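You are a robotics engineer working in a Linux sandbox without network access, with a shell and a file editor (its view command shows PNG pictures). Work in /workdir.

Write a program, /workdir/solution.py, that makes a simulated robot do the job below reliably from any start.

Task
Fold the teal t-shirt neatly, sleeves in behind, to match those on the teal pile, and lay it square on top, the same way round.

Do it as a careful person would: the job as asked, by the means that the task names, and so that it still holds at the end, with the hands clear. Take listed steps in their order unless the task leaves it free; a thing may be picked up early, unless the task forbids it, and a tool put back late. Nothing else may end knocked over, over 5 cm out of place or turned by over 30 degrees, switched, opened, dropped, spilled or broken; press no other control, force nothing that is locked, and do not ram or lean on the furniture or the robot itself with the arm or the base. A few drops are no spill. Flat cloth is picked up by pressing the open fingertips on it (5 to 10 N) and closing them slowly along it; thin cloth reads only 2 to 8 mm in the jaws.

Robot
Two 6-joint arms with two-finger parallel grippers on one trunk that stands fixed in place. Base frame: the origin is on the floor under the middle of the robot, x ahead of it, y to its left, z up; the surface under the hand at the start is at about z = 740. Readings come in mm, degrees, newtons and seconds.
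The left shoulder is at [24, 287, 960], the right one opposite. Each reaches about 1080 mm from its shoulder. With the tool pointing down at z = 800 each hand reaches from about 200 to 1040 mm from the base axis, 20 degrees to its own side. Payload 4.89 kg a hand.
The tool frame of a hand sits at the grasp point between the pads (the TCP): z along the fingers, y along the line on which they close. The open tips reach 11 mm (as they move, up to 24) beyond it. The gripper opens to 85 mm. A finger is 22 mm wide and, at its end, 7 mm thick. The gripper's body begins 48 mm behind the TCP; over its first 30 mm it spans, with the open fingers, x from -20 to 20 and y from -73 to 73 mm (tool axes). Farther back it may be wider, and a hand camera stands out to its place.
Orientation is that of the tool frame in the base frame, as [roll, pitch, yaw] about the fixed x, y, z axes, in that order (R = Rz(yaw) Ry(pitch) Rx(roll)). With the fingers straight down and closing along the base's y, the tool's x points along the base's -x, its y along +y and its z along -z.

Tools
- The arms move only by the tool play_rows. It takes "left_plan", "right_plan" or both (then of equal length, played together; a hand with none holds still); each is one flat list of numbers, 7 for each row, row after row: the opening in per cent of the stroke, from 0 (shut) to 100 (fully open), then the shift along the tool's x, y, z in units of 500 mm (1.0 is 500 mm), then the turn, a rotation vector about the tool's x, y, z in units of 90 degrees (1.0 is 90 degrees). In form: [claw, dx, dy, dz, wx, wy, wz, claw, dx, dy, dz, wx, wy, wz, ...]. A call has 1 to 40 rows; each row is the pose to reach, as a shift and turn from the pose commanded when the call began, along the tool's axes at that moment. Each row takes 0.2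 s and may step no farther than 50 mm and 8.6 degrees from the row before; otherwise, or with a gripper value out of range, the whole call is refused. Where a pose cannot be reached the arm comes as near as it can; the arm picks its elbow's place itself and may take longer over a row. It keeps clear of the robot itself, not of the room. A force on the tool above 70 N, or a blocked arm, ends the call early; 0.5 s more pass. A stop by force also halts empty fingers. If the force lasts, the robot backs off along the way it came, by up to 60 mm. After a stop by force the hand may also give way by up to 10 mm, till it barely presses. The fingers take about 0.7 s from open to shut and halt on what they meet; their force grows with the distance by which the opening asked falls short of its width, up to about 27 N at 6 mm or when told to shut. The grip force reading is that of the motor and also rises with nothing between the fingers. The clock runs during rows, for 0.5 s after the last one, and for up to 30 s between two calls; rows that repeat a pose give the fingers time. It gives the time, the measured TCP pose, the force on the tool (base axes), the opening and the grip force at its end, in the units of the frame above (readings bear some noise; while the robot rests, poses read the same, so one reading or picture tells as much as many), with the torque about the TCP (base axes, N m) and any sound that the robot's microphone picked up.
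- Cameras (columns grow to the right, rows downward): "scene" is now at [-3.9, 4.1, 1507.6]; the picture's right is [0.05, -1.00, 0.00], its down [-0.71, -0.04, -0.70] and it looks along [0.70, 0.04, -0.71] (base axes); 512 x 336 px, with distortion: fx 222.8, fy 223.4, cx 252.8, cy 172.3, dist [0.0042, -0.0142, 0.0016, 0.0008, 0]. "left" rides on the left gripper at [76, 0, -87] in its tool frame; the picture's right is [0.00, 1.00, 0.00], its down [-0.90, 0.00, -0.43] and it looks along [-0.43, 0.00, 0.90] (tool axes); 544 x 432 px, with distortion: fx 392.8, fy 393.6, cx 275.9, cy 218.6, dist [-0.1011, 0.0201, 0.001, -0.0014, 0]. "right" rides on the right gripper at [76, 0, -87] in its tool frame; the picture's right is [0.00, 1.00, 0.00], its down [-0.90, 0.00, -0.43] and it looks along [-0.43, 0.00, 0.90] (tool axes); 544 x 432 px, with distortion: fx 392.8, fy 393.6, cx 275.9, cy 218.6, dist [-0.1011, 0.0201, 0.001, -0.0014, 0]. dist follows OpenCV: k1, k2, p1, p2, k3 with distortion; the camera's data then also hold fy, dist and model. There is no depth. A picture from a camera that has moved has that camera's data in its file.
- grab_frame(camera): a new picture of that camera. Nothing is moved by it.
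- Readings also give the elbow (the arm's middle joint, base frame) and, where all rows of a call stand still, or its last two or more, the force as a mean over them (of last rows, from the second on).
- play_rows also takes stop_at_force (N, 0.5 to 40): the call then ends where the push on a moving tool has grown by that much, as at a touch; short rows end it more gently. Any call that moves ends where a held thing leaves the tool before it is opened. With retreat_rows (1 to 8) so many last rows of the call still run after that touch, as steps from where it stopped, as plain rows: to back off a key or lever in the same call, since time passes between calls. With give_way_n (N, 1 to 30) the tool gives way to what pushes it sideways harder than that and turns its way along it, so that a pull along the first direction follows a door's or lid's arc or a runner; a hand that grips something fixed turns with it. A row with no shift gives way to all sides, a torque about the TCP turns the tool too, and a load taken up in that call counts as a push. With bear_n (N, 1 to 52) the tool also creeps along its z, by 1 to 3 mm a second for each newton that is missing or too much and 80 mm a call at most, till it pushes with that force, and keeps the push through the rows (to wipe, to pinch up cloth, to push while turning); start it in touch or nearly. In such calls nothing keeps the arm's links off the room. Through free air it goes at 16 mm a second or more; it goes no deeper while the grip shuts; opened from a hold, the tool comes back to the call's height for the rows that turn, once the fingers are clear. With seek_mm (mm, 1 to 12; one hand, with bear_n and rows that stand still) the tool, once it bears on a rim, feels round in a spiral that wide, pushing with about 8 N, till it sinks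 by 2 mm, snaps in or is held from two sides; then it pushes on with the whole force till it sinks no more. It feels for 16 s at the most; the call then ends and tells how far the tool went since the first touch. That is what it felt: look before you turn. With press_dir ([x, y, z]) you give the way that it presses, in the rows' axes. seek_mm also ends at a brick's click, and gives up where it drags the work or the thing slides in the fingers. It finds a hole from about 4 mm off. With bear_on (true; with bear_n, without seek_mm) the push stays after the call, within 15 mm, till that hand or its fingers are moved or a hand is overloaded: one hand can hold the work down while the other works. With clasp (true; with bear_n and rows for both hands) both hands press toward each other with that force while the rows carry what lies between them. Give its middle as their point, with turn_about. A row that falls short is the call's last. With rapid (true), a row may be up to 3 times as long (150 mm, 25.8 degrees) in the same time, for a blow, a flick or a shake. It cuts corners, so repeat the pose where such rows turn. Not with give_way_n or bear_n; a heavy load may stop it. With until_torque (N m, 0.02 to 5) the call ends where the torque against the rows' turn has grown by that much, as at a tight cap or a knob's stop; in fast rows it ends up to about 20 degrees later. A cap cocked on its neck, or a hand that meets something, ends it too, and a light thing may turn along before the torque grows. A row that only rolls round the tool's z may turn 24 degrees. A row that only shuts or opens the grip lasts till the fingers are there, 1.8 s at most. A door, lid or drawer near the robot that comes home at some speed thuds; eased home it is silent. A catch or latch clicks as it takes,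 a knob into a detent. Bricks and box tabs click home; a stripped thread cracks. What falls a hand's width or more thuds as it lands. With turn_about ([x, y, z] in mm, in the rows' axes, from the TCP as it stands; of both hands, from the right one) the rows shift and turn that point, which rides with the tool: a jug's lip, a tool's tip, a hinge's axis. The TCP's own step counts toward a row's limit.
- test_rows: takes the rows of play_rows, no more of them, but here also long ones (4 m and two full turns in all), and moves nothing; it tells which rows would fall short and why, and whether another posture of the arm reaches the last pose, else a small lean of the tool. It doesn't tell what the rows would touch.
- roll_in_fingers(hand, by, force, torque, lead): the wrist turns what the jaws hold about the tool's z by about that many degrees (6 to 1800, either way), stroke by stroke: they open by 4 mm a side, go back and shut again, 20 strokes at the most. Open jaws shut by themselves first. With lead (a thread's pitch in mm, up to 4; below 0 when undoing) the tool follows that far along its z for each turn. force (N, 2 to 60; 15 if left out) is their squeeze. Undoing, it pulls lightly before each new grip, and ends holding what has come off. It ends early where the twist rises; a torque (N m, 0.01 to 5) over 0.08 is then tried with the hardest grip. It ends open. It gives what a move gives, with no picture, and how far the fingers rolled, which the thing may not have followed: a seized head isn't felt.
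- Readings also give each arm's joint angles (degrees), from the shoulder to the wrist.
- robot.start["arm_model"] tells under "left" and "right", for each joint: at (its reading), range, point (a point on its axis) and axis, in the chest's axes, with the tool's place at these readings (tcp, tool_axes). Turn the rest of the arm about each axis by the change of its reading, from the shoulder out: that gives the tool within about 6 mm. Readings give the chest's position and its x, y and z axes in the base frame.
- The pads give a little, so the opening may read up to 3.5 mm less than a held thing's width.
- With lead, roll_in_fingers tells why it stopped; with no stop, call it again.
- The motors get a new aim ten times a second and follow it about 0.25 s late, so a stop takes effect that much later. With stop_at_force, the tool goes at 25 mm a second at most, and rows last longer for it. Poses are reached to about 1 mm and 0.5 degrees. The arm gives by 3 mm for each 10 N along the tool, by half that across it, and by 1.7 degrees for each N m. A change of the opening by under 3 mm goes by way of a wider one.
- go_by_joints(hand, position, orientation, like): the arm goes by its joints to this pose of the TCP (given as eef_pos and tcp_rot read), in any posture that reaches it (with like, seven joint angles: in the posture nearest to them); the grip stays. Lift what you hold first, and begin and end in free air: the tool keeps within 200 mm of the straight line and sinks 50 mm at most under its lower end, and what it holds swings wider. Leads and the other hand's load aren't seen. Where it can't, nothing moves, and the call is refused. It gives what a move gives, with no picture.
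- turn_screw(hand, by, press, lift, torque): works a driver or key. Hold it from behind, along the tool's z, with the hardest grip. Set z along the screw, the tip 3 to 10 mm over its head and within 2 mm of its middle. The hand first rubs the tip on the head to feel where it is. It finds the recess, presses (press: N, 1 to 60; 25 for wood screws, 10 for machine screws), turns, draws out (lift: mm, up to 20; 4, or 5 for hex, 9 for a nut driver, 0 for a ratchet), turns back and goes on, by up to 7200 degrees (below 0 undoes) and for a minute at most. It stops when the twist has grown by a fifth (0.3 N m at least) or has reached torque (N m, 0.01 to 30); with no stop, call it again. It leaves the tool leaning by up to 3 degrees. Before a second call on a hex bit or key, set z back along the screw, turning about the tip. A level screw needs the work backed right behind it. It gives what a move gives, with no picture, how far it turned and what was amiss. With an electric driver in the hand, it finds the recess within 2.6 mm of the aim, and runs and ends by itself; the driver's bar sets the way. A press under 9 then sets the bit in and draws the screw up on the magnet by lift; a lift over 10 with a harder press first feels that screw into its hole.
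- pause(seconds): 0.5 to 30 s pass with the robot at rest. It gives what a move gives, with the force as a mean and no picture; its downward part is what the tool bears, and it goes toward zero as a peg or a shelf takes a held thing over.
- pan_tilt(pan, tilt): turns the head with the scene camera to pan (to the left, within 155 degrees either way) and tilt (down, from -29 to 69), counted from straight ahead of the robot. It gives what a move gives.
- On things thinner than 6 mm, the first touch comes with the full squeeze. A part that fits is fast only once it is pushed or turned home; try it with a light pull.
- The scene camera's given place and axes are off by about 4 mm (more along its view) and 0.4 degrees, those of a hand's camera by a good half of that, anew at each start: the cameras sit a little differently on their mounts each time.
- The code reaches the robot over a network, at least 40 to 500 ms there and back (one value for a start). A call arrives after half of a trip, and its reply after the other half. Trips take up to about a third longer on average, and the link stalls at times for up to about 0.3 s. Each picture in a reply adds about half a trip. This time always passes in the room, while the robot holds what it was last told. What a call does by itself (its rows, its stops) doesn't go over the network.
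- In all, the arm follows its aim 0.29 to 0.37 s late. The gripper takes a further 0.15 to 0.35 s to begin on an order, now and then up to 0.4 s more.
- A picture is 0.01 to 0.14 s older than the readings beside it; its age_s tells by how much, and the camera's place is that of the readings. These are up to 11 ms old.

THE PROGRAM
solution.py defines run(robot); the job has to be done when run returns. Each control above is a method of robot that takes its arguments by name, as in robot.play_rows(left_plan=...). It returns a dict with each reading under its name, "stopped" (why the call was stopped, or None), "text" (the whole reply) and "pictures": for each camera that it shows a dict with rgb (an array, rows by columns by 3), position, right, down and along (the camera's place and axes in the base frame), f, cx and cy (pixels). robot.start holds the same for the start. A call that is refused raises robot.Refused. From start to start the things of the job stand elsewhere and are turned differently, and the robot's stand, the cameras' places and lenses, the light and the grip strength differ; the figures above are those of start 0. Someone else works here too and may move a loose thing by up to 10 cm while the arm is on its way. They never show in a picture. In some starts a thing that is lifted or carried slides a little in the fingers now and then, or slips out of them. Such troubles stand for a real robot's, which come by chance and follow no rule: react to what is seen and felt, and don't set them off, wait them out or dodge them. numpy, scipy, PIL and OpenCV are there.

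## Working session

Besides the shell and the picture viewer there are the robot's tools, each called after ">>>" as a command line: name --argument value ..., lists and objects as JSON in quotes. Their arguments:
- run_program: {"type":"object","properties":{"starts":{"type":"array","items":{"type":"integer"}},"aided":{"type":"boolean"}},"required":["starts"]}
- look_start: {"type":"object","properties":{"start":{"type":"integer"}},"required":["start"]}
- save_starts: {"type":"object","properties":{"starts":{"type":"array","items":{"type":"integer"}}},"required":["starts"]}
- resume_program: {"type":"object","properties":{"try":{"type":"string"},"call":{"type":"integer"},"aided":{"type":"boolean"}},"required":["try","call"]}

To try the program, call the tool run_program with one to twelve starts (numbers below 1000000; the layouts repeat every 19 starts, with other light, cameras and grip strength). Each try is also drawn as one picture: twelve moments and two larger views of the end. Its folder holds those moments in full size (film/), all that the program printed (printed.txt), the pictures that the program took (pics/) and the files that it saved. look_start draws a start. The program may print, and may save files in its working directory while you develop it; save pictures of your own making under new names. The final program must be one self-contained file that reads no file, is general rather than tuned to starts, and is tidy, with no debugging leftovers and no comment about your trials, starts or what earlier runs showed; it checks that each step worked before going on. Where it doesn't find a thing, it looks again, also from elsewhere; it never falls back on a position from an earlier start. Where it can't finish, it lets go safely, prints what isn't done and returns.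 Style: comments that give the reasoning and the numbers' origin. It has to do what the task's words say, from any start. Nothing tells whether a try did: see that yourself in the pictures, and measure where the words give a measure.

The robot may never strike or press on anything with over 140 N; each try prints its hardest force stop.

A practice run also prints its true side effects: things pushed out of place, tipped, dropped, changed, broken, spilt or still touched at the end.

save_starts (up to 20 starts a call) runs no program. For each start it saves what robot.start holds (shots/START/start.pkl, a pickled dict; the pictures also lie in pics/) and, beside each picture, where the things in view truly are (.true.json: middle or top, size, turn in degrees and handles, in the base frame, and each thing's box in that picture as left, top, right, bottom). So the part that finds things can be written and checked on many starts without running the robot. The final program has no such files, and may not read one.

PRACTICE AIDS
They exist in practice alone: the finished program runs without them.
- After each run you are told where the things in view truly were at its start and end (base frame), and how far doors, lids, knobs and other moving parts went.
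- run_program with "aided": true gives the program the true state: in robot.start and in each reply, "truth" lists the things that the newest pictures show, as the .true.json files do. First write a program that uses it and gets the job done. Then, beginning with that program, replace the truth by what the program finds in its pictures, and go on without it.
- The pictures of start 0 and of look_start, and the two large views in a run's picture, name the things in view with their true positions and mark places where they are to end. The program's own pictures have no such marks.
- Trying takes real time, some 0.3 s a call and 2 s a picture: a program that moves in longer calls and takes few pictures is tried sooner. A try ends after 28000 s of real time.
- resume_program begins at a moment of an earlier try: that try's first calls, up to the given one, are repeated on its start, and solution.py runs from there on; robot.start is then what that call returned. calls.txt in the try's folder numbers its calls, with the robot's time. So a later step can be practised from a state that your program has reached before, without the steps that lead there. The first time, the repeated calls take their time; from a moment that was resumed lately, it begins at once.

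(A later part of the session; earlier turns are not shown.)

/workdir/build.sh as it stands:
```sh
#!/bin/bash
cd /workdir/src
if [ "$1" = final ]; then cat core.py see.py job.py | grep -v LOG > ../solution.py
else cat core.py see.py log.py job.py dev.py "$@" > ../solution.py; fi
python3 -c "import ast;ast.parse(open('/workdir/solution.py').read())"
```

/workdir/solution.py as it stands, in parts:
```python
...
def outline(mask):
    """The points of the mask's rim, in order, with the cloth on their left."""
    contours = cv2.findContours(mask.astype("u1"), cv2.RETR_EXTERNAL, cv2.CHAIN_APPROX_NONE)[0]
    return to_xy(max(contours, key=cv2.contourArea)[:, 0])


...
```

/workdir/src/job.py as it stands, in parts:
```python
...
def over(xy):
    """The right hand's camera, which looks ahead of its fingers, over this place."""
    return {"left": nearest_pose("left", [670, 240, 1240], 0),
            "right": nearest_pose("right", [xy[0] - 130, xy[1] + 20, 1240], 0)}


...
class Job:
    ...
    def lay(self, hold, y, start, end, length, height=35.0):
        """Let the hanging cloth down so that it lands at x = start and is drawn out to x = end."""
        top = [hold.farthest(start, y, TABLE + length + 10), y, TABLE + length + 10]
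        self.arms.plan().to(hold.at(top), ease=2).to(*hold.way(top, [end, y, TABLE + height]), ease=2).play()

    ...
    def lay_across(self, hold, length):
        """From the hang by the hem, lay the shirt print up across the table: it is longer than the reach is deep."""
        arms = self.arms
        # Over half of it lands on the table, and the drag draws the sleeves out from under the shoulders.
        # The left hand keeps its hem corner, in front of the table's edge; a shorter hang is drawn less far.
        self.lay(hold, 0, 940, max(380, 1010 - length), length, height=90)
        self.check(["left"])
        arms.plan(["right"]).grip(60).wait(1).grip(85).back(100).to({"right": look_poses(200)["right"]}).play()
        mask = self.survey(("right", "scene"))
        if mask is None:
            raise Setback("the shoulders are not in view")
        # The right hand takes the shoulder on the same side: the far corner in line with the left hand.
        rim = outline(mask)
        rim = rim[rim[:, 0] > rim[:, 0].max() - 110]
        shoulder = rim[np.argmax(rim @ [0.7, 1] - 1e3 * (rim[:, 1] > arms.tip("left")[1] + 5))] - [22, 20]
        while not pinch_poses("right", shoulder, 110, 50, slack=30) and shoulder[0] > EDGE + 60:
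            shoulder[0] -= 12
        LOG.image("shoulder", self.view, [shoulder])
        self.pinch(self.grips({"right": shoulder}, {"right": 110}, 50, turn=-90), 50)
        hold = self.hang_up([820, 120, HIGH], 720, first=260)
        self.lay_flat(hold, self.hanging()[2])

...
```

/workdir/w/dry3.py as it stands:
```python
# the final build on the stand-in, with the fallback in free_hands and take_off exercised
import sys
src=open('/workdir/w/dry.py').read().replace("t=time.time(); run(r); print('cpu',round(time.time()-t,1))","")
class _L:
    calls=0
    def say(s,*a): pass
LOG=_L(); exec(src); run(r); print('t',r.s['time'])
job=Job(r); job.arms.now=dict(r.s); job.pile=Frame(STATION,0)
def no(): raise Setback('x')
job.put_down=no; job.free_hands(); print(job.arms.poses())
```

```bash
cd /workdir; cat src/log.py; cat src/dev.py; ls runs/020_start127; head -c 1500 runs/020_start127/printed.txt; find runs/020_start127 -maxdepth 2 | head -40
```

```text
import os, time, pickle, json
class Log:
    def __init__(self):
        self.f = None; self.t0 = time.time(); self.n = 0; self.calls = 0; self.truth = None; self.piles = {}; self.t = 0
    def say(self, *a):
        if self.f is None: self.f = open("log.txt", "w")
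        np.set_printoptions(precision=1, suppress=True, linewidth=200)
        print(f"[{self.calls} t={self.t:.0f} r={time.time()-self.t0:.0f}]", *a, file=self.f, flush=True)
    def reply(self, r):
        self.calls += 1; self.t = r.get("time", self.t)
        for t in r.get("truth") or []:
            if t["name"] == "teal t-shirt": self.truth = t
            else:
                key = t["centre"][2] > 760; val = (t["centre"], t["yaw"])
                if self.piles.get(key) != val: self.piles[key] = val; self.say("   true pile", val)
        with open("replies.txt", "a") as f:
            f.write(f"--- {self.calls}\n" + "\n".join(l for l in r["text"].split("\n") if not any(k in l for k in ("elbow", "chest", "head pan", "allow", "wrist_torque"))) + "\n")
        if r.get("stopped"): self.say("stopped:", r["stopped"][:110])
    def true(self):
        t = self.truth
        if t: self.say("   true", t["own_corners"], "neck", t["neck"], "open", t["lies_open"], "top", t["top_z"], "box", t["corners"])
    def image(self, tag, rgb, marks=(), lines=()):
        im = np.ascontiguousarray(rgb[:, :, ::-1]).copy()
        for l in lines: cv2.polylines(im, [to_cell(l).round().astype("i4")], True, (255, 255, 255), 1)
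        for m in marks: cv2.circle(im, tuple(int(v) for v in to_cell(np.array(m[:2]))), 4, (0, 0, 255), 1)
        if self.truth and im.shape[:2] == GRID.shape[:2]:
            for m, c in zip(self.truth["own_corners"] + [self.truth["neck"]], "HhSsN"):
                cv2.putText(im, c, tuple(int(v) for v in to_cell(np.array(m[:2])) + [-4, 4]), 0, .4, (0, 255, 255), 1)
        self.n += 1
        cv2.imwrite(f"v{self.n:02d}_{tag}.png", im)
    def keep(self, tag, obj):
        pickle.dump((obj, self.truth), open(f"d{self.calls:03d}_{tag}.pkl", "wb"))
LOG = Log()
def START(): return int(os.getcwd().split("start")[-1].split("_")[0])




_run = run
def run(robot):
    try: _run(robot)
    except Exception:
        import traceback
        LOG.say(traceback.format_exc()); print("EXC", traceback.format_exc().splitlines()[-1][:80])
    LOG.say("end")
calls.txt
d003_over.pkl
d007_look.pkl
d012_hang.pkl
d017_look.pkl
d023_hang.pkl
d028_look.pkl
d034_hang.pkl
d038_look.pkl
d044_hang.pkl
d049_look.pkl
film
film.png
log.txt
pics
printed.txt
replies.txt
solution.py
v01_ends.png
v02_hang.png
v03_corner.png
v04_hang.png
v05_hem.png
v06_hang.png
v07_shoulder.png
v08_hang.png
v09_result.png
runs/020_start127
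runs/020_start127/log.txt
runs/020_start127/film
runs/020_start127/film/05_56s.png
runs/020_start127/film/06_68s.png
runs/020_start127/film/11_131s.png
runs/020_start127/film/08_93s.png
runs/020_start127/film/10_125s.png
runs/020_start127/film/09_107s.png
runs/020_start127/film/03_36s.png
runs/020_start127/film/00_0s.png
runs/020_start127/film/01_8s.png
runs/020_start127/film/02_25s.png
runs/020_start127/film/07_79s.png
runs/020_start127/film/04_48s.png
runs/020_start127/v03_corner.png
runs/020_start127/v04_hang.png
runs/020_start127/calls.txt
runs/020_start127/d038_look.pkl
runs/020_start127/solution.py
runs/020_start127/replies.txt
runs/020_start127/d049_look.pkl
runs/020_start127/d017_look.pkl
runs/020_start127/v09_result.png
runs/020_start127/d023_hang.pkl
runs/020_start127/d044_hang.pkl
runs/020_start127/v02_hang.png
runs/020_start127/v05_hem.png
runs/020_start127/v07_shoulder.png
runs/020_start127/v08_hang.png
runs/020_start127/d034_hang.pkl
runs/020_start127/d007_look.pkl
runs/020_start127/v06_hang.png
runs/020_start127/d028_look.pkl
runs/020_start127/printed.txt
runs/020_start127/d003_over.pkl
runs/020_start127/d012_hang.pkl
runs/020_start127/pics
runs/020_start127/pics/021_right.json
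runs/020_start127/pics/015_scene.json
```

View /workdir/w/a.png

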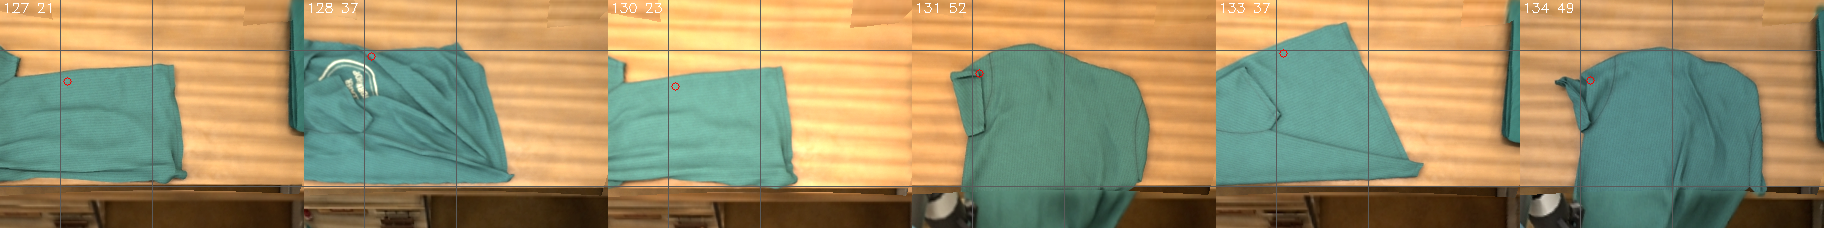

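```bash
cd /workdir; grep -h -B3 "kind hem" runs/0{09,13,14,20}*/log.txt | grep "hang" | awk '{print $(NF-2)}' | sort -n | tr '\n' ' '; echo; ls runs/0{09,13,14,15,20}*/v*shoulder.png 2>/dev/null | wc -l; cat > w/sh2.py <<'E'
import sys,glob,cv2,numpy as np
fs=[]
for r in sys.argv[1].split(','): fs+=sorted(glob.glob(f'/workdir/runs/{r}*/v*shoulder.png'))
ims=[]
for f in fs:
    v=cv2.imread(f); 
    ims.append((f,v))
print(ims[0][1].shape,len(ims))
out=[]
for f,v in ims:
    v=cv2.resize(v,None,fx=.55,fy=.55,interpolation=cv2.INTER_AREA); cv2.putText(v,f.split('/')[-2],(2,12),0,.45,(255,255,255),1); out.append(v)
per=int(sys.argv[2])
while len(out)%per: out.append(out[0]*0)
cv2.imwrite('/workdir/w/a.png',np.vstack([np.hstack(out[i:i+per]) for i in range(0,len(out),per)]))
E
python3 w/sh2.py 020,013,014 5
```

```text
pose pose pose pose pose pose pose pose 644.0 644.0 644.0 644.0 644.0 644.0 644.0 648.0 
49
(360, 740, 3) 28
```

View /workdir/w/a.png

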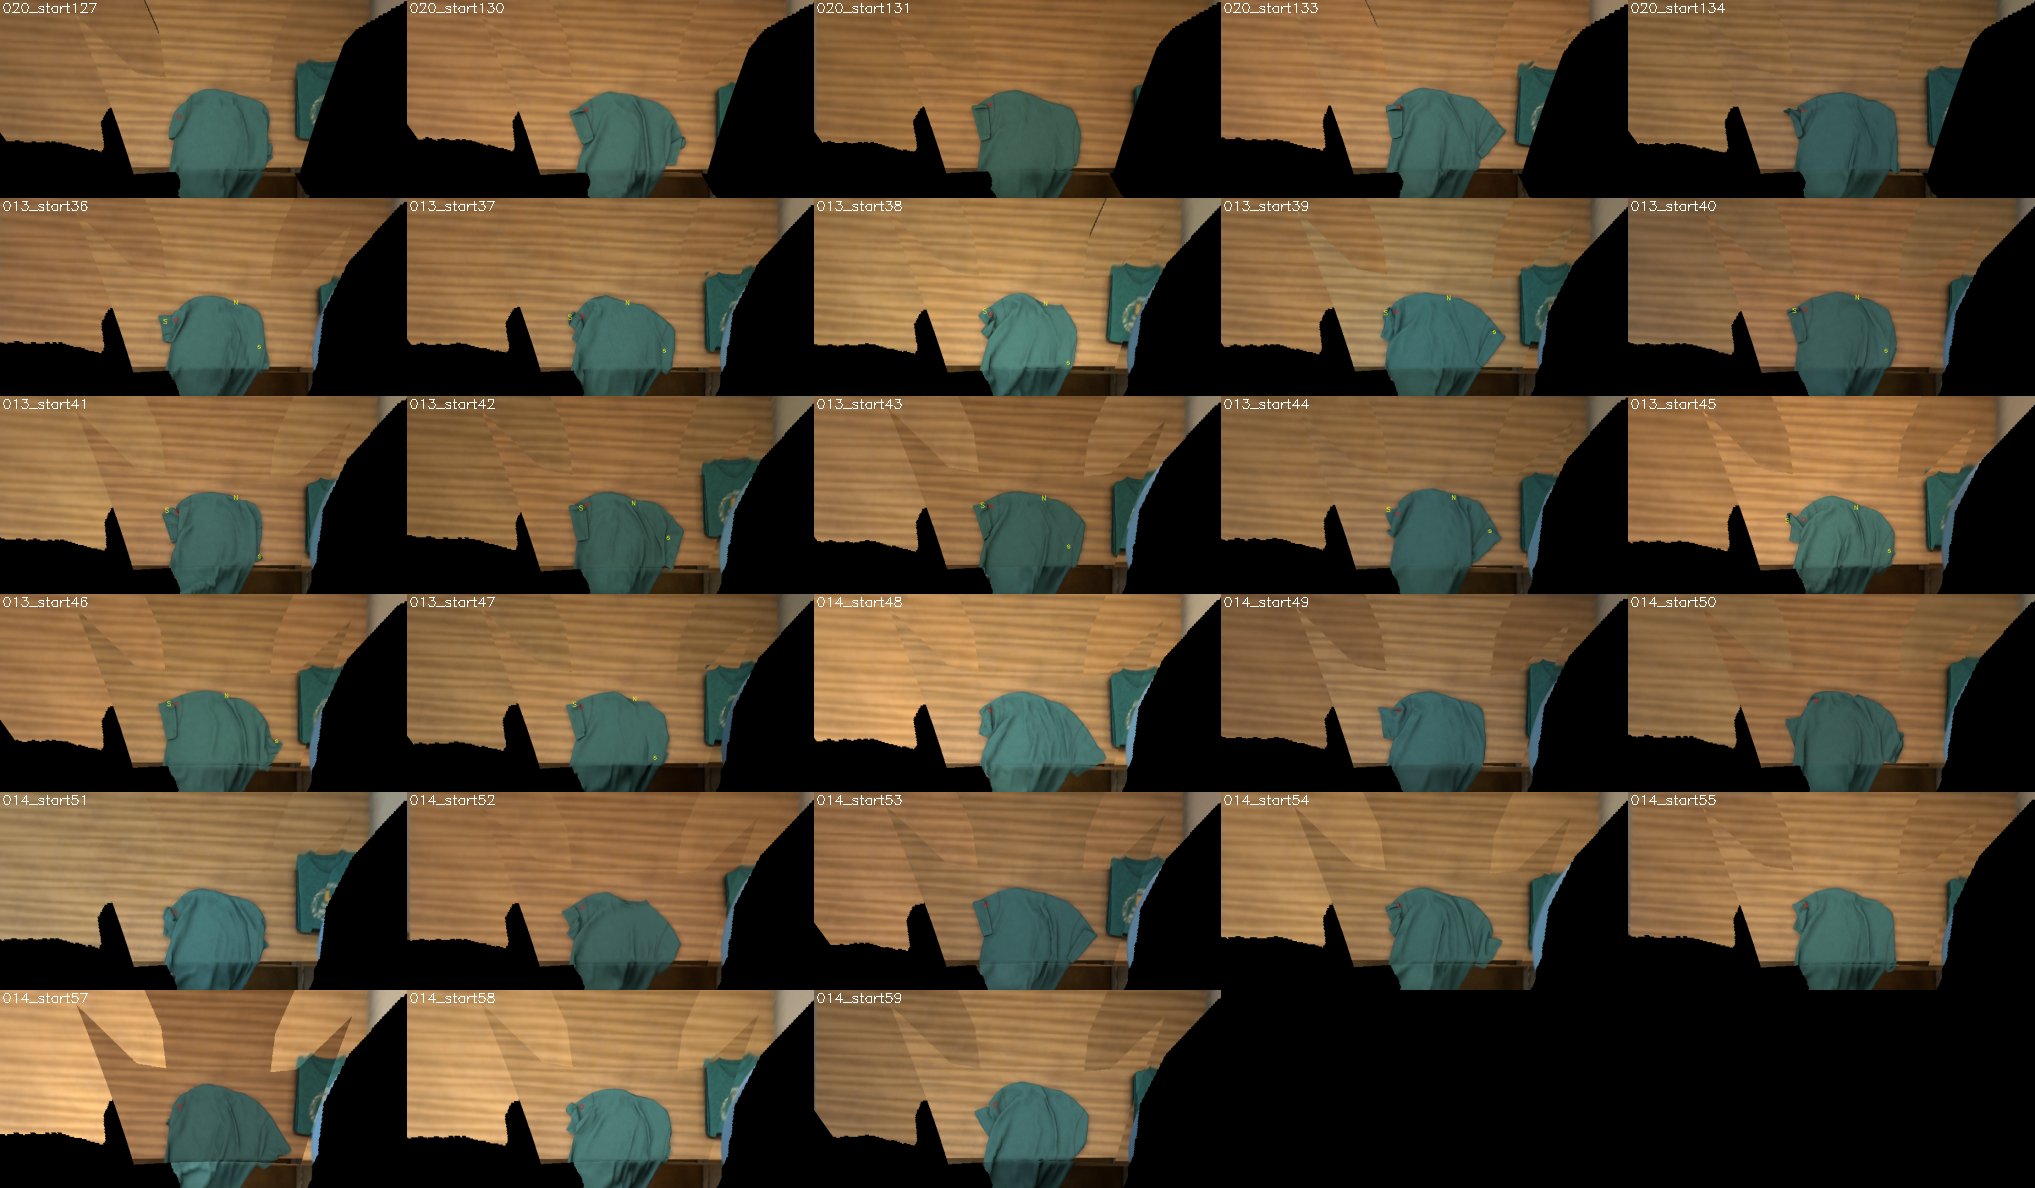

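```bash
cd /workdir; python3 - <<'E'
p='src/job.py'; s=open(p).read()
s=s.replace("self.lay(hold, 0, 940, max(380, 1010 - length), length, height=90)","self.lay(hold, 0, 930, max(374, 1010 - length), length, height=90)")
s=s.replace("""        # The right hand takes the shoulder on the same side: the far corner in line with the left hand.
        rim = outline(mask)
        rim = rim[rim[:, 0] > rim[:, 0].max() - 110]""","""        # The right hand takes the shoulder on the same side: the far corner in line with the left hand.
        # The shoulder slopes by less than 90; from a grip farther down the side it would flop over.
        rim = outline(mask)
        rim = rim[rim[:, 0] > rim[:, 0].max() - 90]""")
open(p,'w').write(s)
E
./build.sh final; awk 'length>120' solution.py; python3 -m pyflakes solution.py 2>&1 | head; python3 w/dry3.py 0 2>&1 | tail -5; cp solution.py w/sol_021.py; mkdir -p old/v021; cp src/{core,see,job}.py old/v021/; grep -n "LOG\|open(" solution.py
```

```text
python3.13: No module named pyflakes
t 238.1999999999999
{'left': array([6.70000000e+02, 2.40000000e+02, 1.32000000e+03, 0.00000000e+00,
       1.05233784e-37, 8.59299058e-22]), 'right': array([ 7.50046223e+02, -4.60365687e+02,  1.31618795e+03,  2.30926389e-14,
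        5.98943405e+00, -3.55921084e-01])}
```

>>> run_program --starts '[136,137,138,139,140,141,142,143,144,145,146,147]' --aided false

```text
start 136: the program ran to its end; ended at 259 s after 101 calls; force stops 0; side effects: none; picture: runs/021_start136/film.png
truly, at the start (base frame, mm): teal t-shirt middle [801.0, -94.0, 761.0], its own corners (two of the hem, then the upper outer ends) [[637.0, -180.0, 742.0], [658.0, -237.0, 742.0], [879.0, -128.0, 786.0], [730.0, -121.0, 767.0]], the middle of its top edge [857.0, 71.0, 767.0], 24% lying open
truly, at the end (base frame, mm): teal t-shirt middle [798.0, -545.0, 791.0], its own corners (two of the hem, then the upper outer ends) [[928.0, -464.0, 781.0], [897.0, -642.0, 788.0], [889.0, -579.0, 780.0], [886.0, -402.0, 784.0]], the middle of its top edge [995.0, -511.0, 773.0], 32% lying open

start 137: the program ran to its end; ended at 290 s after 97 calls; force stops 0; side effects: none; picture: runs/021_start137/film.png
truly, at the start (base frame, mm): teal t-shirt middle [797.0, -16.0, 761.0], its own corners (two of the hem, then the upper outer ends) [[712.0, -180.0, 742.0], [761.0, -215.0, 742.0], [881.0, 1.0, 786.0], [755.0, -79.0, 767.0]], the middle of its top edge [749.0, 151.0, 767.0], 24% lying open; folded teal t-shirt middle [891.0, -483.0, 769.0], turned -87.0 degrees; folded teal t-shirt middle [907.0, -487.0, 749.0], turned -90.0 degrees
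truly, at the end (base frame, mm): teal t-shirt middle [863.0, -491.0, 790.0], its own corners (two of the hem, then the upper outer ends) [[1003.0, -464.0, 787.0], [1011.0, -571.0, 781.0], [927.0, -479.0, 780.0], [888.0, -502.0, 784.0]], the middle of its top edge [1048.0, -452.0, 781.0], 30% lying open

start 138: the program ran to its end; ended at 259 s after 94 calls; force stops 0; side effects: none; picture: runs/021_start138/film.png
truly, at the start (base frame, mm): teal t-shirt middle [837.0, -22.0, 761.0], its own corners (two of the hem, then the upper outer ends) [[675.0, -111.0, 742.0], [697.0, -167.0, 742.0], [916.0, -54.0, 786.0], [767.0, -50.0, 767.0]], the middle of its top edge [890.0, 144.0, 767.0], 24% lying open; folded teal t-shirt middle [799.0, -488.0, 769.0], turned -90.0 degrees; folded teal t-shirt middle [817.0, -496.0, 749.0], turned -92.0 degrees
truly, at the end (base frame, mm): teal t-shirt middle [793.0, -489.0, 791.0], its own corners (two of the hem, then the upper outer ends) [[945.0, -434.0, 781.0], [909.0, -632.0, 786.0], [834.0, -482.0, 784.0], [850.0, -482.0, 780.0]], the middle of its top edge [982.0, -473.0, 781.0], 31% lying open

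start 139: the program ran to its end; ended at 681 s after 240 calls; force stops 0; side effects: none; picture: runs/021_start139/film.png
truly, at the start (base frame, mm): teal t-shirt middle [831.0, -27.0, 761.0], its own corners (two of the hem, then the upper outer ends) [[738.0, -186.0, 742.0], [785.0, -223.0, 742.0], [915.0, -13.0, 786.0], [785.0, -87.0, 767.0]], the middle of its top edge [791.0, 143.0, 767.0], 24% lying open; folded teal t-shirt middle [819.0, -488.0, 769.0], turned -89.0 degrees
truly, at the end (base frame, mm): teal t-shirt middle [822.0, 38.0, 752.0], its own corners (two of the hem, then the upper outer ends) [[832.0, 357.0, 744.0], [795.0, 380.0, 742.0], [766.0, -91.0, 741.0], [807.0, -96.0, 783.0]], the middle of its top edge [924.0, -195.0, 743.0], 67% lying open
Not done: the shirt does not open out.

start 140: the program ran to its end; ended at 541 s after 186 calls; force stops 0; side effects: none; picture: runs/021_start140/film.png
truly, at the start (base frame, mm): teal t-shirt middle [792.0, -7.0, 761.0], its own corners (two of the hem, then the upper outer ends) [[641.0, -113.0, 742.0], [669.0, -167.0, 742.0], [875.0, -30.0, 786.0], [726.0, -43.0, 767.0]], the middle of its top edge [826.0, 164.0, 767.0], 24% lying open
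truly, at the end (base frame, mm): teal t-shirt middle [822.0, -492.0, 792.0], its own corners (two of the hem, then the upper outer ends) [[963.0, -432.0, 781.0], [949.0, -516.0, 790.0], [875.0, -483.0, 780.0], [859.0, -496.0, 784.0]], the middle of its top edge [992.0, -455.0, 782.0], 29% lying open
Starting over: the shirt does not lie square on the pile.

start 141: the program ran to its end; ended at 293 s after 102 calls; force stops 0; side effects: none; picture: runs/021_start141/film.png
truly, at the start (base frame, mm): teal t-shirt middle [774.0, -16.0, 761.0], its own corners (two of the hem, then the upper outer ends) [[646.0, -148.0, 742.0], [683.0, -196.0, 742.0], [859.0, -23.0, 786.0], [715.0, -63.0, 767.0]], the middle of its top edge [776.0, 159.0, 767.0], 24% lying open
truly, at the end (base frame, mm): teal t-shirt middle [822.0, -494.0, 795.0], its own corners (two of the hem, then the upper outer ends) [[950.0, -470.0, 781.0], [926.0, -518.0, 785.0], [902.0, -490.0, 780.0], [855.0, -435.0, 780.0]], the middle of its top edge [1020.0, -458.0, 781.0], 29% lying open

start 142: the program ran to its end; ended at 270 s after 105 calls; force stops 0; side effects: none; picture: runs/021_start142/film.png
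truly, at the start (base frame, mm): teal t-shirt middle [776.0, -53.0, 761.0], its own corners (two of the hem, then the upper outer ends) [[658.0, -195.0, 742.0], [698.0, -240.0, 742.0], [861.0, -54.0, 786.0], [721.0, -105.0, 767.0]], the middle of its top edge [765.0, 120.0, 767.0], 24% lying open; folded teal t-shirt middle [841.0, -479.0, 769.0], turned -89.0 degrees; folded teal t-shirt middle [859.0, -487.0, 749.0], turned -92.0 degrees
truly, at the end (base frame, mm): teal t-shirt middle [826.0, -495.0, 792.0], its own corners (two of the hem, then the upper outer ends) [[957.0, -455.0, 781.0], [943.0, -590.0, 796.0], [873.0, -465.0, 780.0], [887.0, -491.0, 797.0]], the middle of its top edge [1014.0, -482.0, 781.0], 30% lying open

start 143: the program ran to its end; ended at 259 s after 90 calls; force stops 0; side effects: none; picture: runs/021_start143/film.png
truly, at the start (base frame, mm): teal t-shirt middle [813.0, -34.0, 761.0], its own corners (two of the hem, then the upper outer ends) [[747.0, -206.0, 742.0], [800.0, -235.0, 742.0], [894.0, -7.0, 786.0], [778.0, -100.0, 767.0]], the middle of its top edge [746.0, 127.0, 767.0], 24% lying open; folded teal t-shirt middle [836.0, -480.0, 769.0], turned -87.0 degrees; folded teal t-shirt middle [852.0, -484.0, 749.0], turned -90.0 degrees
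truly, at the end (base frame, mm): teal t-shirt middle [819.0, -487.0, 791.0], its own corners (two of the hem, then the upper outer ends) [[935.0, -460.0, 782.0], [966.0, -556.0, 783.0], [884.0, -461.0, 780.0], [852.0, -488.0, 785.0]], the middle of its top edge [1008.0, -439.0, 781.0], 30% lying open

start 144: the program ran to its end; ended at 414 s after 160 calls; force stops 0; side effects: none; picture: runs/021_start144/film.png
truly, at the start (base frame, mm): teal t-shirt middle [785.0, -76.0, 761.0], its own corners (two of the hem, then the upper outer ends) [[677.0, -226.0, 742.0], [721.0, -268.0, 742.0], [870.0, -71.0, 786.0], [734.0, -132.0, 767.0]], the middle of its top edge [761.0, 97.0, 767.0], 24% lying open; folded teal t-shirt middle [870.0, -526.0, 769.0], turned -91.0 degrees; folded teal t-shirt middle [887.0, -536.0, 749.0], turned -94.0 degrees
truly, at the end (base frame, mm): teal t-shirt middle [861.0, -528.0, 792.0], its own corners (two of the hem, then the upper outer ends) [[993.0, -496.0, 781.0], [1018.0, -599.0, 783.0], [901.0, -507.0, 780.0], [904.0, -553.0, 785.0]], the middle of its top edge [1044.0, -521.0, 781.0], 30% lying open
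Starting over: the first fold is not neat.

start 145: the program ran to its end; ended at 253 s after 96 calls; force stops 0; side effects: none; picture: runs/021_start145/film.png
truly, at the start (base frame, mm): teal t-shirt middle [859.0, -134.0, 761.0], its own corners (two of the hem, then the upper outer ends) [[750.0, -283.0, 742.0], [793.0, -325.0, 742.0], [945.0, -130.0, 786.0], [808.0, -189.0, 767.0]], the middle of its top edge [838.0, 39.0, 767.0], 24% lying open
truly, at the end (base frame, mm): teal t-shirt middle [843.0, -587.0, 792.0], its own corners (two of the hem, then the upper outer ends) [[969.0, -565.0, 781.0], [992.0, -705.0, 781.0], [917.0, -592.0, 780.0], [898.0, -570.0, 796.0]], the middle of its top edge [1029.0, -558.0, 781.0], 32% lying open

start 146: the program ran to its end; ended at 255 s after 94 calls; force stops 0; side effects: none; picture: runs/021_start146/film.png
truly, at the start (base frame, mm): teal t-shirt middle [859.0, -30.0, 761.0], its own corners (two of the hem, then the upper outer ends) [[743.0, -174.0, 742.0], [784.0, -218.0, 742.0], [945.0, -30.0, 786.0], [805.0, -83.0, 767.0]], the middle of its top edge [846.0, 143.0, 767.0], 24% lying open
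truly, at the end (base frame, mm): teal t-shirt middle [874.0, -482.0, 792.0], its own corners (two of the hem, then the upper outer ends) [[999.0, -454.0, 782.0], [984.0, -560.0, 784.0], [957.0, -473.0, 781.0], [912.0, -494.0, 783.0]], the middle of its top edge [1061.0, -455.0, 781.0], 31% lying open

start 147: the program ran to its end; ended at 277 s after 107 calls; force stops 0; side effects: none; picture: runs/021_start147/film.png
truly, at the start (base frame, mm): teal t-shirt middle [802.0, -149.0, 761.0], its own corners (two of the hem, then the upper outer ends) [[719.0, -314.0, 742.0], [768.0, -348.0, 742.0], [886.0, -131.0, 786.0], [760.0, -212.0, 767.0]], the middle of its top edge [752.0, 18.0, 767.0], 24% lying open; folded teal t-shirt middle [831.0, -580.0, 769.0], turned -85.0 degrees; folded teal t-shirt middle [848.0, -582.0, 749.0], turned -88.0 degrees
truly, at the end (base frame, mm): teal t-shirt middle [763.0, -580.0, 797.0], its own corners (two of the hem, then the upper outer ends) [[762.0, -439.0, 781.0], [706.0, -442.0, 791.0], [939.0, -741.0, 744.0], [803.0, -536.0, 797.0]], the middle of its top edge [954.0, -504.0, 781.0], 28% lying open
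```

```bash
cd /workdir; cmp solution.py w/sol_021.py && echo same; cat w/ends.py; python3 w/ends.py 021 136,137,138,139,140,141,142,143,144,145,146,147 -1 4 0.9; for k in 136 137 138 139 140 141 142 143 144 145 146 147; do echo $k $(cat runs/021_start$k/printed.txt); done
```

```text
same
import sys,glob,cv2,numpy as np
run=sys.argv[1]; ks=sys.argv[2].split(','); idx=[int(i) for i in sys.argv[3].split(',')]; per=int(sys.argv[4]); sc=float(sys.argv[5])
ims=[]
for k in ks:
    fs=sorted(glob.glob(f'/workdir/runs/{run}_start{k}/pics/*_right.png'))
    for i in idx:
        im=np.ascontiguousarray(cv2.imread(fs[i])[::-1,::-1][110:430,115:435]); im=cv2.resize(im,None,fx=sc,fy=sc,interpolation=cv2.INTER_CUBIC); im=cv2.convertScaleAbs(im,alpha=125/im.mean())
        cv2.putText(im,f'{k} {fs[i][-13:-10]}',(2,12),0,.45,(255,255,255),1); ims.append(im)
while len(ims)%per: ims.append(ims[0]*0)
cv2.imwrite('/workdir/w/a.png',np.vstack([np.hstack(ims[i:i+per]) for i in range(0,len(ims),per)]))
136
137
138
139 Not done: the shirt does not open out.
140 Starting over: the shirt does not lie square on the pile.
141
142
143
144 Starting over: the first fold is not neat.
145
146
147
```

View /workdir/w/a.png

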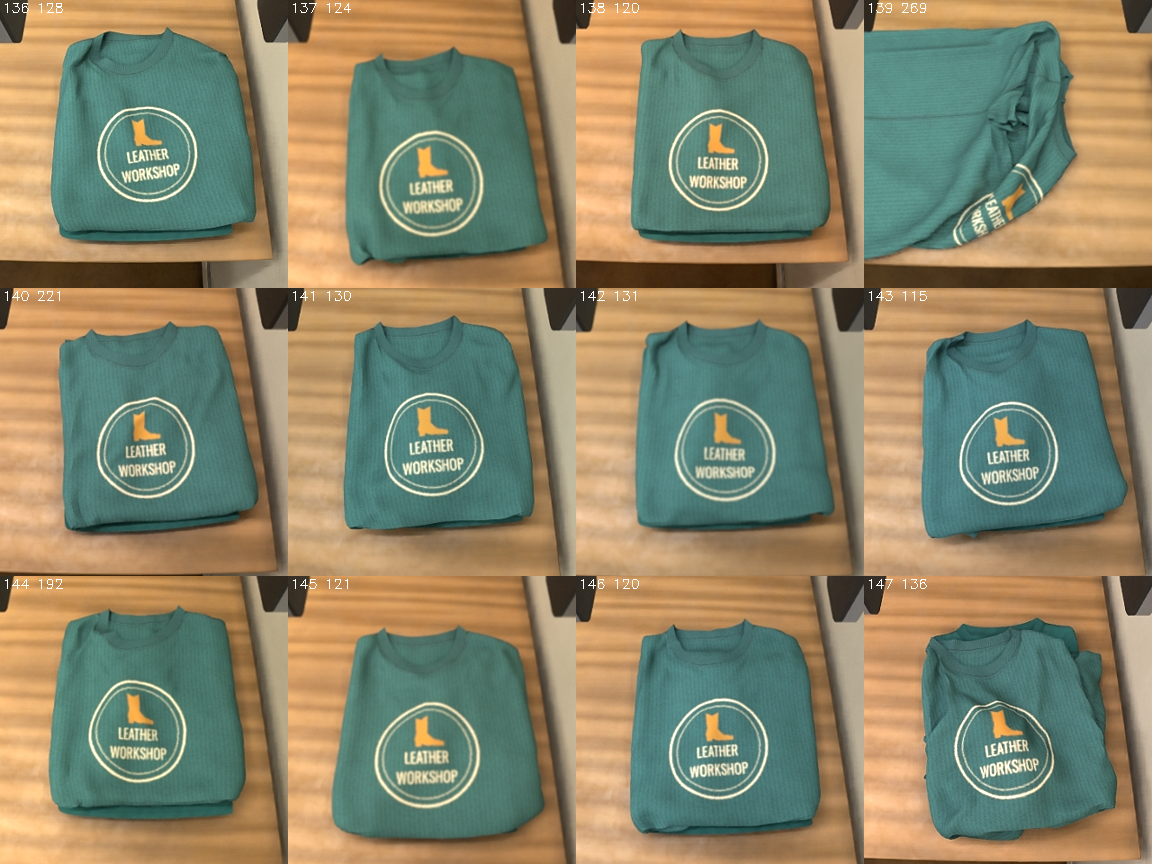

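```bash
cd /workdir; for k in 136 137 138 139 140 141 142 143 144 145 146 147; do d=runs/021_start$k; echo $k $(stat -c %y $d/pics/000_scene.png | cut -c12-19) $(stat -c %y $(ls $d/pics/*.png | tail -1) | cut -c12-19) $(stat -c %y $d/film.png | cut -c12-19); done; cat w/picsheet.py; tail -45 runs/021_start147/calls.txt | cut -c1-150; ls runs/021_start147/pics/*.png | tail -42 | xargs -n1 basename | tr '\n' ' '
```

```text
136 00:00:00 00:00:00 00:00:00
137 00:00:00 00:00:00 00:00:00
138 00:00:00 00:00:00 00:00:00
139 00:00:00 00:00:00 00:00:00
140 00:00:00 00:00:00 00:00:00
141 00:00:00 00:00:00 00:00:00
142 00:00:00 00:00:00 00:00:00
143 00:00:00 00:00:00 00:00:00
144 00:00:00 00:00:00 00:00:00
145 00:00:00 00:00:00 00:00:00
146 00:00:00 00:00:00 00:00:00
147 00:00:00 00:00:00 00:00:00
import sys,glob,cv2,numpy as np,re
run=sys.argv[1]; a,b=int(sys.argv[2]),int(sys.argv[3]); pat=sys.argv[4]; per=int(sys.argv[5]); W=int(sys.argv[6])
ims=[]
for f in sorted(glob.glob(f'/workdir/runs/{run}/pics/*.png'))[a:b]:
    if not re.search(pat,f.split('/')[-1]): continue
    im=cv2.imread(f)
    if 'scene' not in f: im=im[::-1,::-1]
    im=cv2.resize(im,(W,int(W*im.shape[0]/im.shape[1]))); o=np.zeros((int(W*.8),W,3),'u1'); o[:im.shape[0]]=cv2.convertScaleAbs(im,alpha=115/im.mean())
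    cv2.putText(o,f.split('/')[-1],(2,12),0,.45,(255,255,255),1); ims.append(o)
while len(ims)%per: ims.append(ims[0]*0)
cv2.imwrite('/workdir/w/a.png',np.vstack([np.hstack(ims[i:i+per]) for i in range(0,len(ims),per)]))
63 162.0 s play_rows
64 163.6 s play_rows
65 166.7 s play_rows
66 166.8 s grab_frame
67 169.4 s play_rows
68 169.4 s grab_frame
69 169.5 s grab_frame
70 169.6 s grab_frame
71 174.8 s play_rows
72 179.3 s play_rows
73 182.3 s play_rows
74 184.5 s play_rows
75 189.1 s play_rows
76 192.1 s play_rows
77 194.3 s play_rows
78 198.9 s play_rows
79 200.4 s play_rows
80 204.8 s play_rows
81 208.8 s play_rows
82 214.4 s play_rows
83 215.3 s play_rows
84 215.4 s grab_frame
85 219.7 s play_rows
86 224.3 s play_rows
87 225.8 s play_rows
88 228.9 s play_rows
89 231.0 s play_rows
90 235.6 s play_rows
91 238.8 s play_rows
92 241.0 s play_rows
93 245.6 s play_rows
94 248.7 s play_rows
95 252.3 s play_rows
96 257.1 s play_rows
97 258.0 s play_rows
98 258.1 s grab_frame
99 259.2 s play_rows
100 259.2 s grab_frame
101 263.9 s play_rows
102 270.5 s play_rows
103 272.4 s play_rows
104 275.8 s play_rows
105 275.8 s grab_frame
106 277.2 s play_rows
107 277.2 s grab_frame
000_left.png 000_right.png 000_scene.png 003_right.png 006_left.png 007_right.png 008_scene.png 015_scene.png 019_left.png 021_right.png 022_scene.png 031_scene.png 036_left.png 037_right.png 038_scene.png 047_scene.png 051_right.png 052_scene.png 060_scene.png 064_left.png 065_right.png 066_scene.png 077_left.png 078_right.png 079_scene.png 081_right.png 087_right.png 089_left.png 090_right.png 091_scene.png 109_right.png 126_right.png 128_right.png 134_right.png 136_right.png 
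```

```bash
cd /workdir; python3 w/ends.py 021 147 -12,-11,-10,-9,-8,-7,-6,-5,-4,-3,-2,-1 6 0.9
```

```text
(no output)
```

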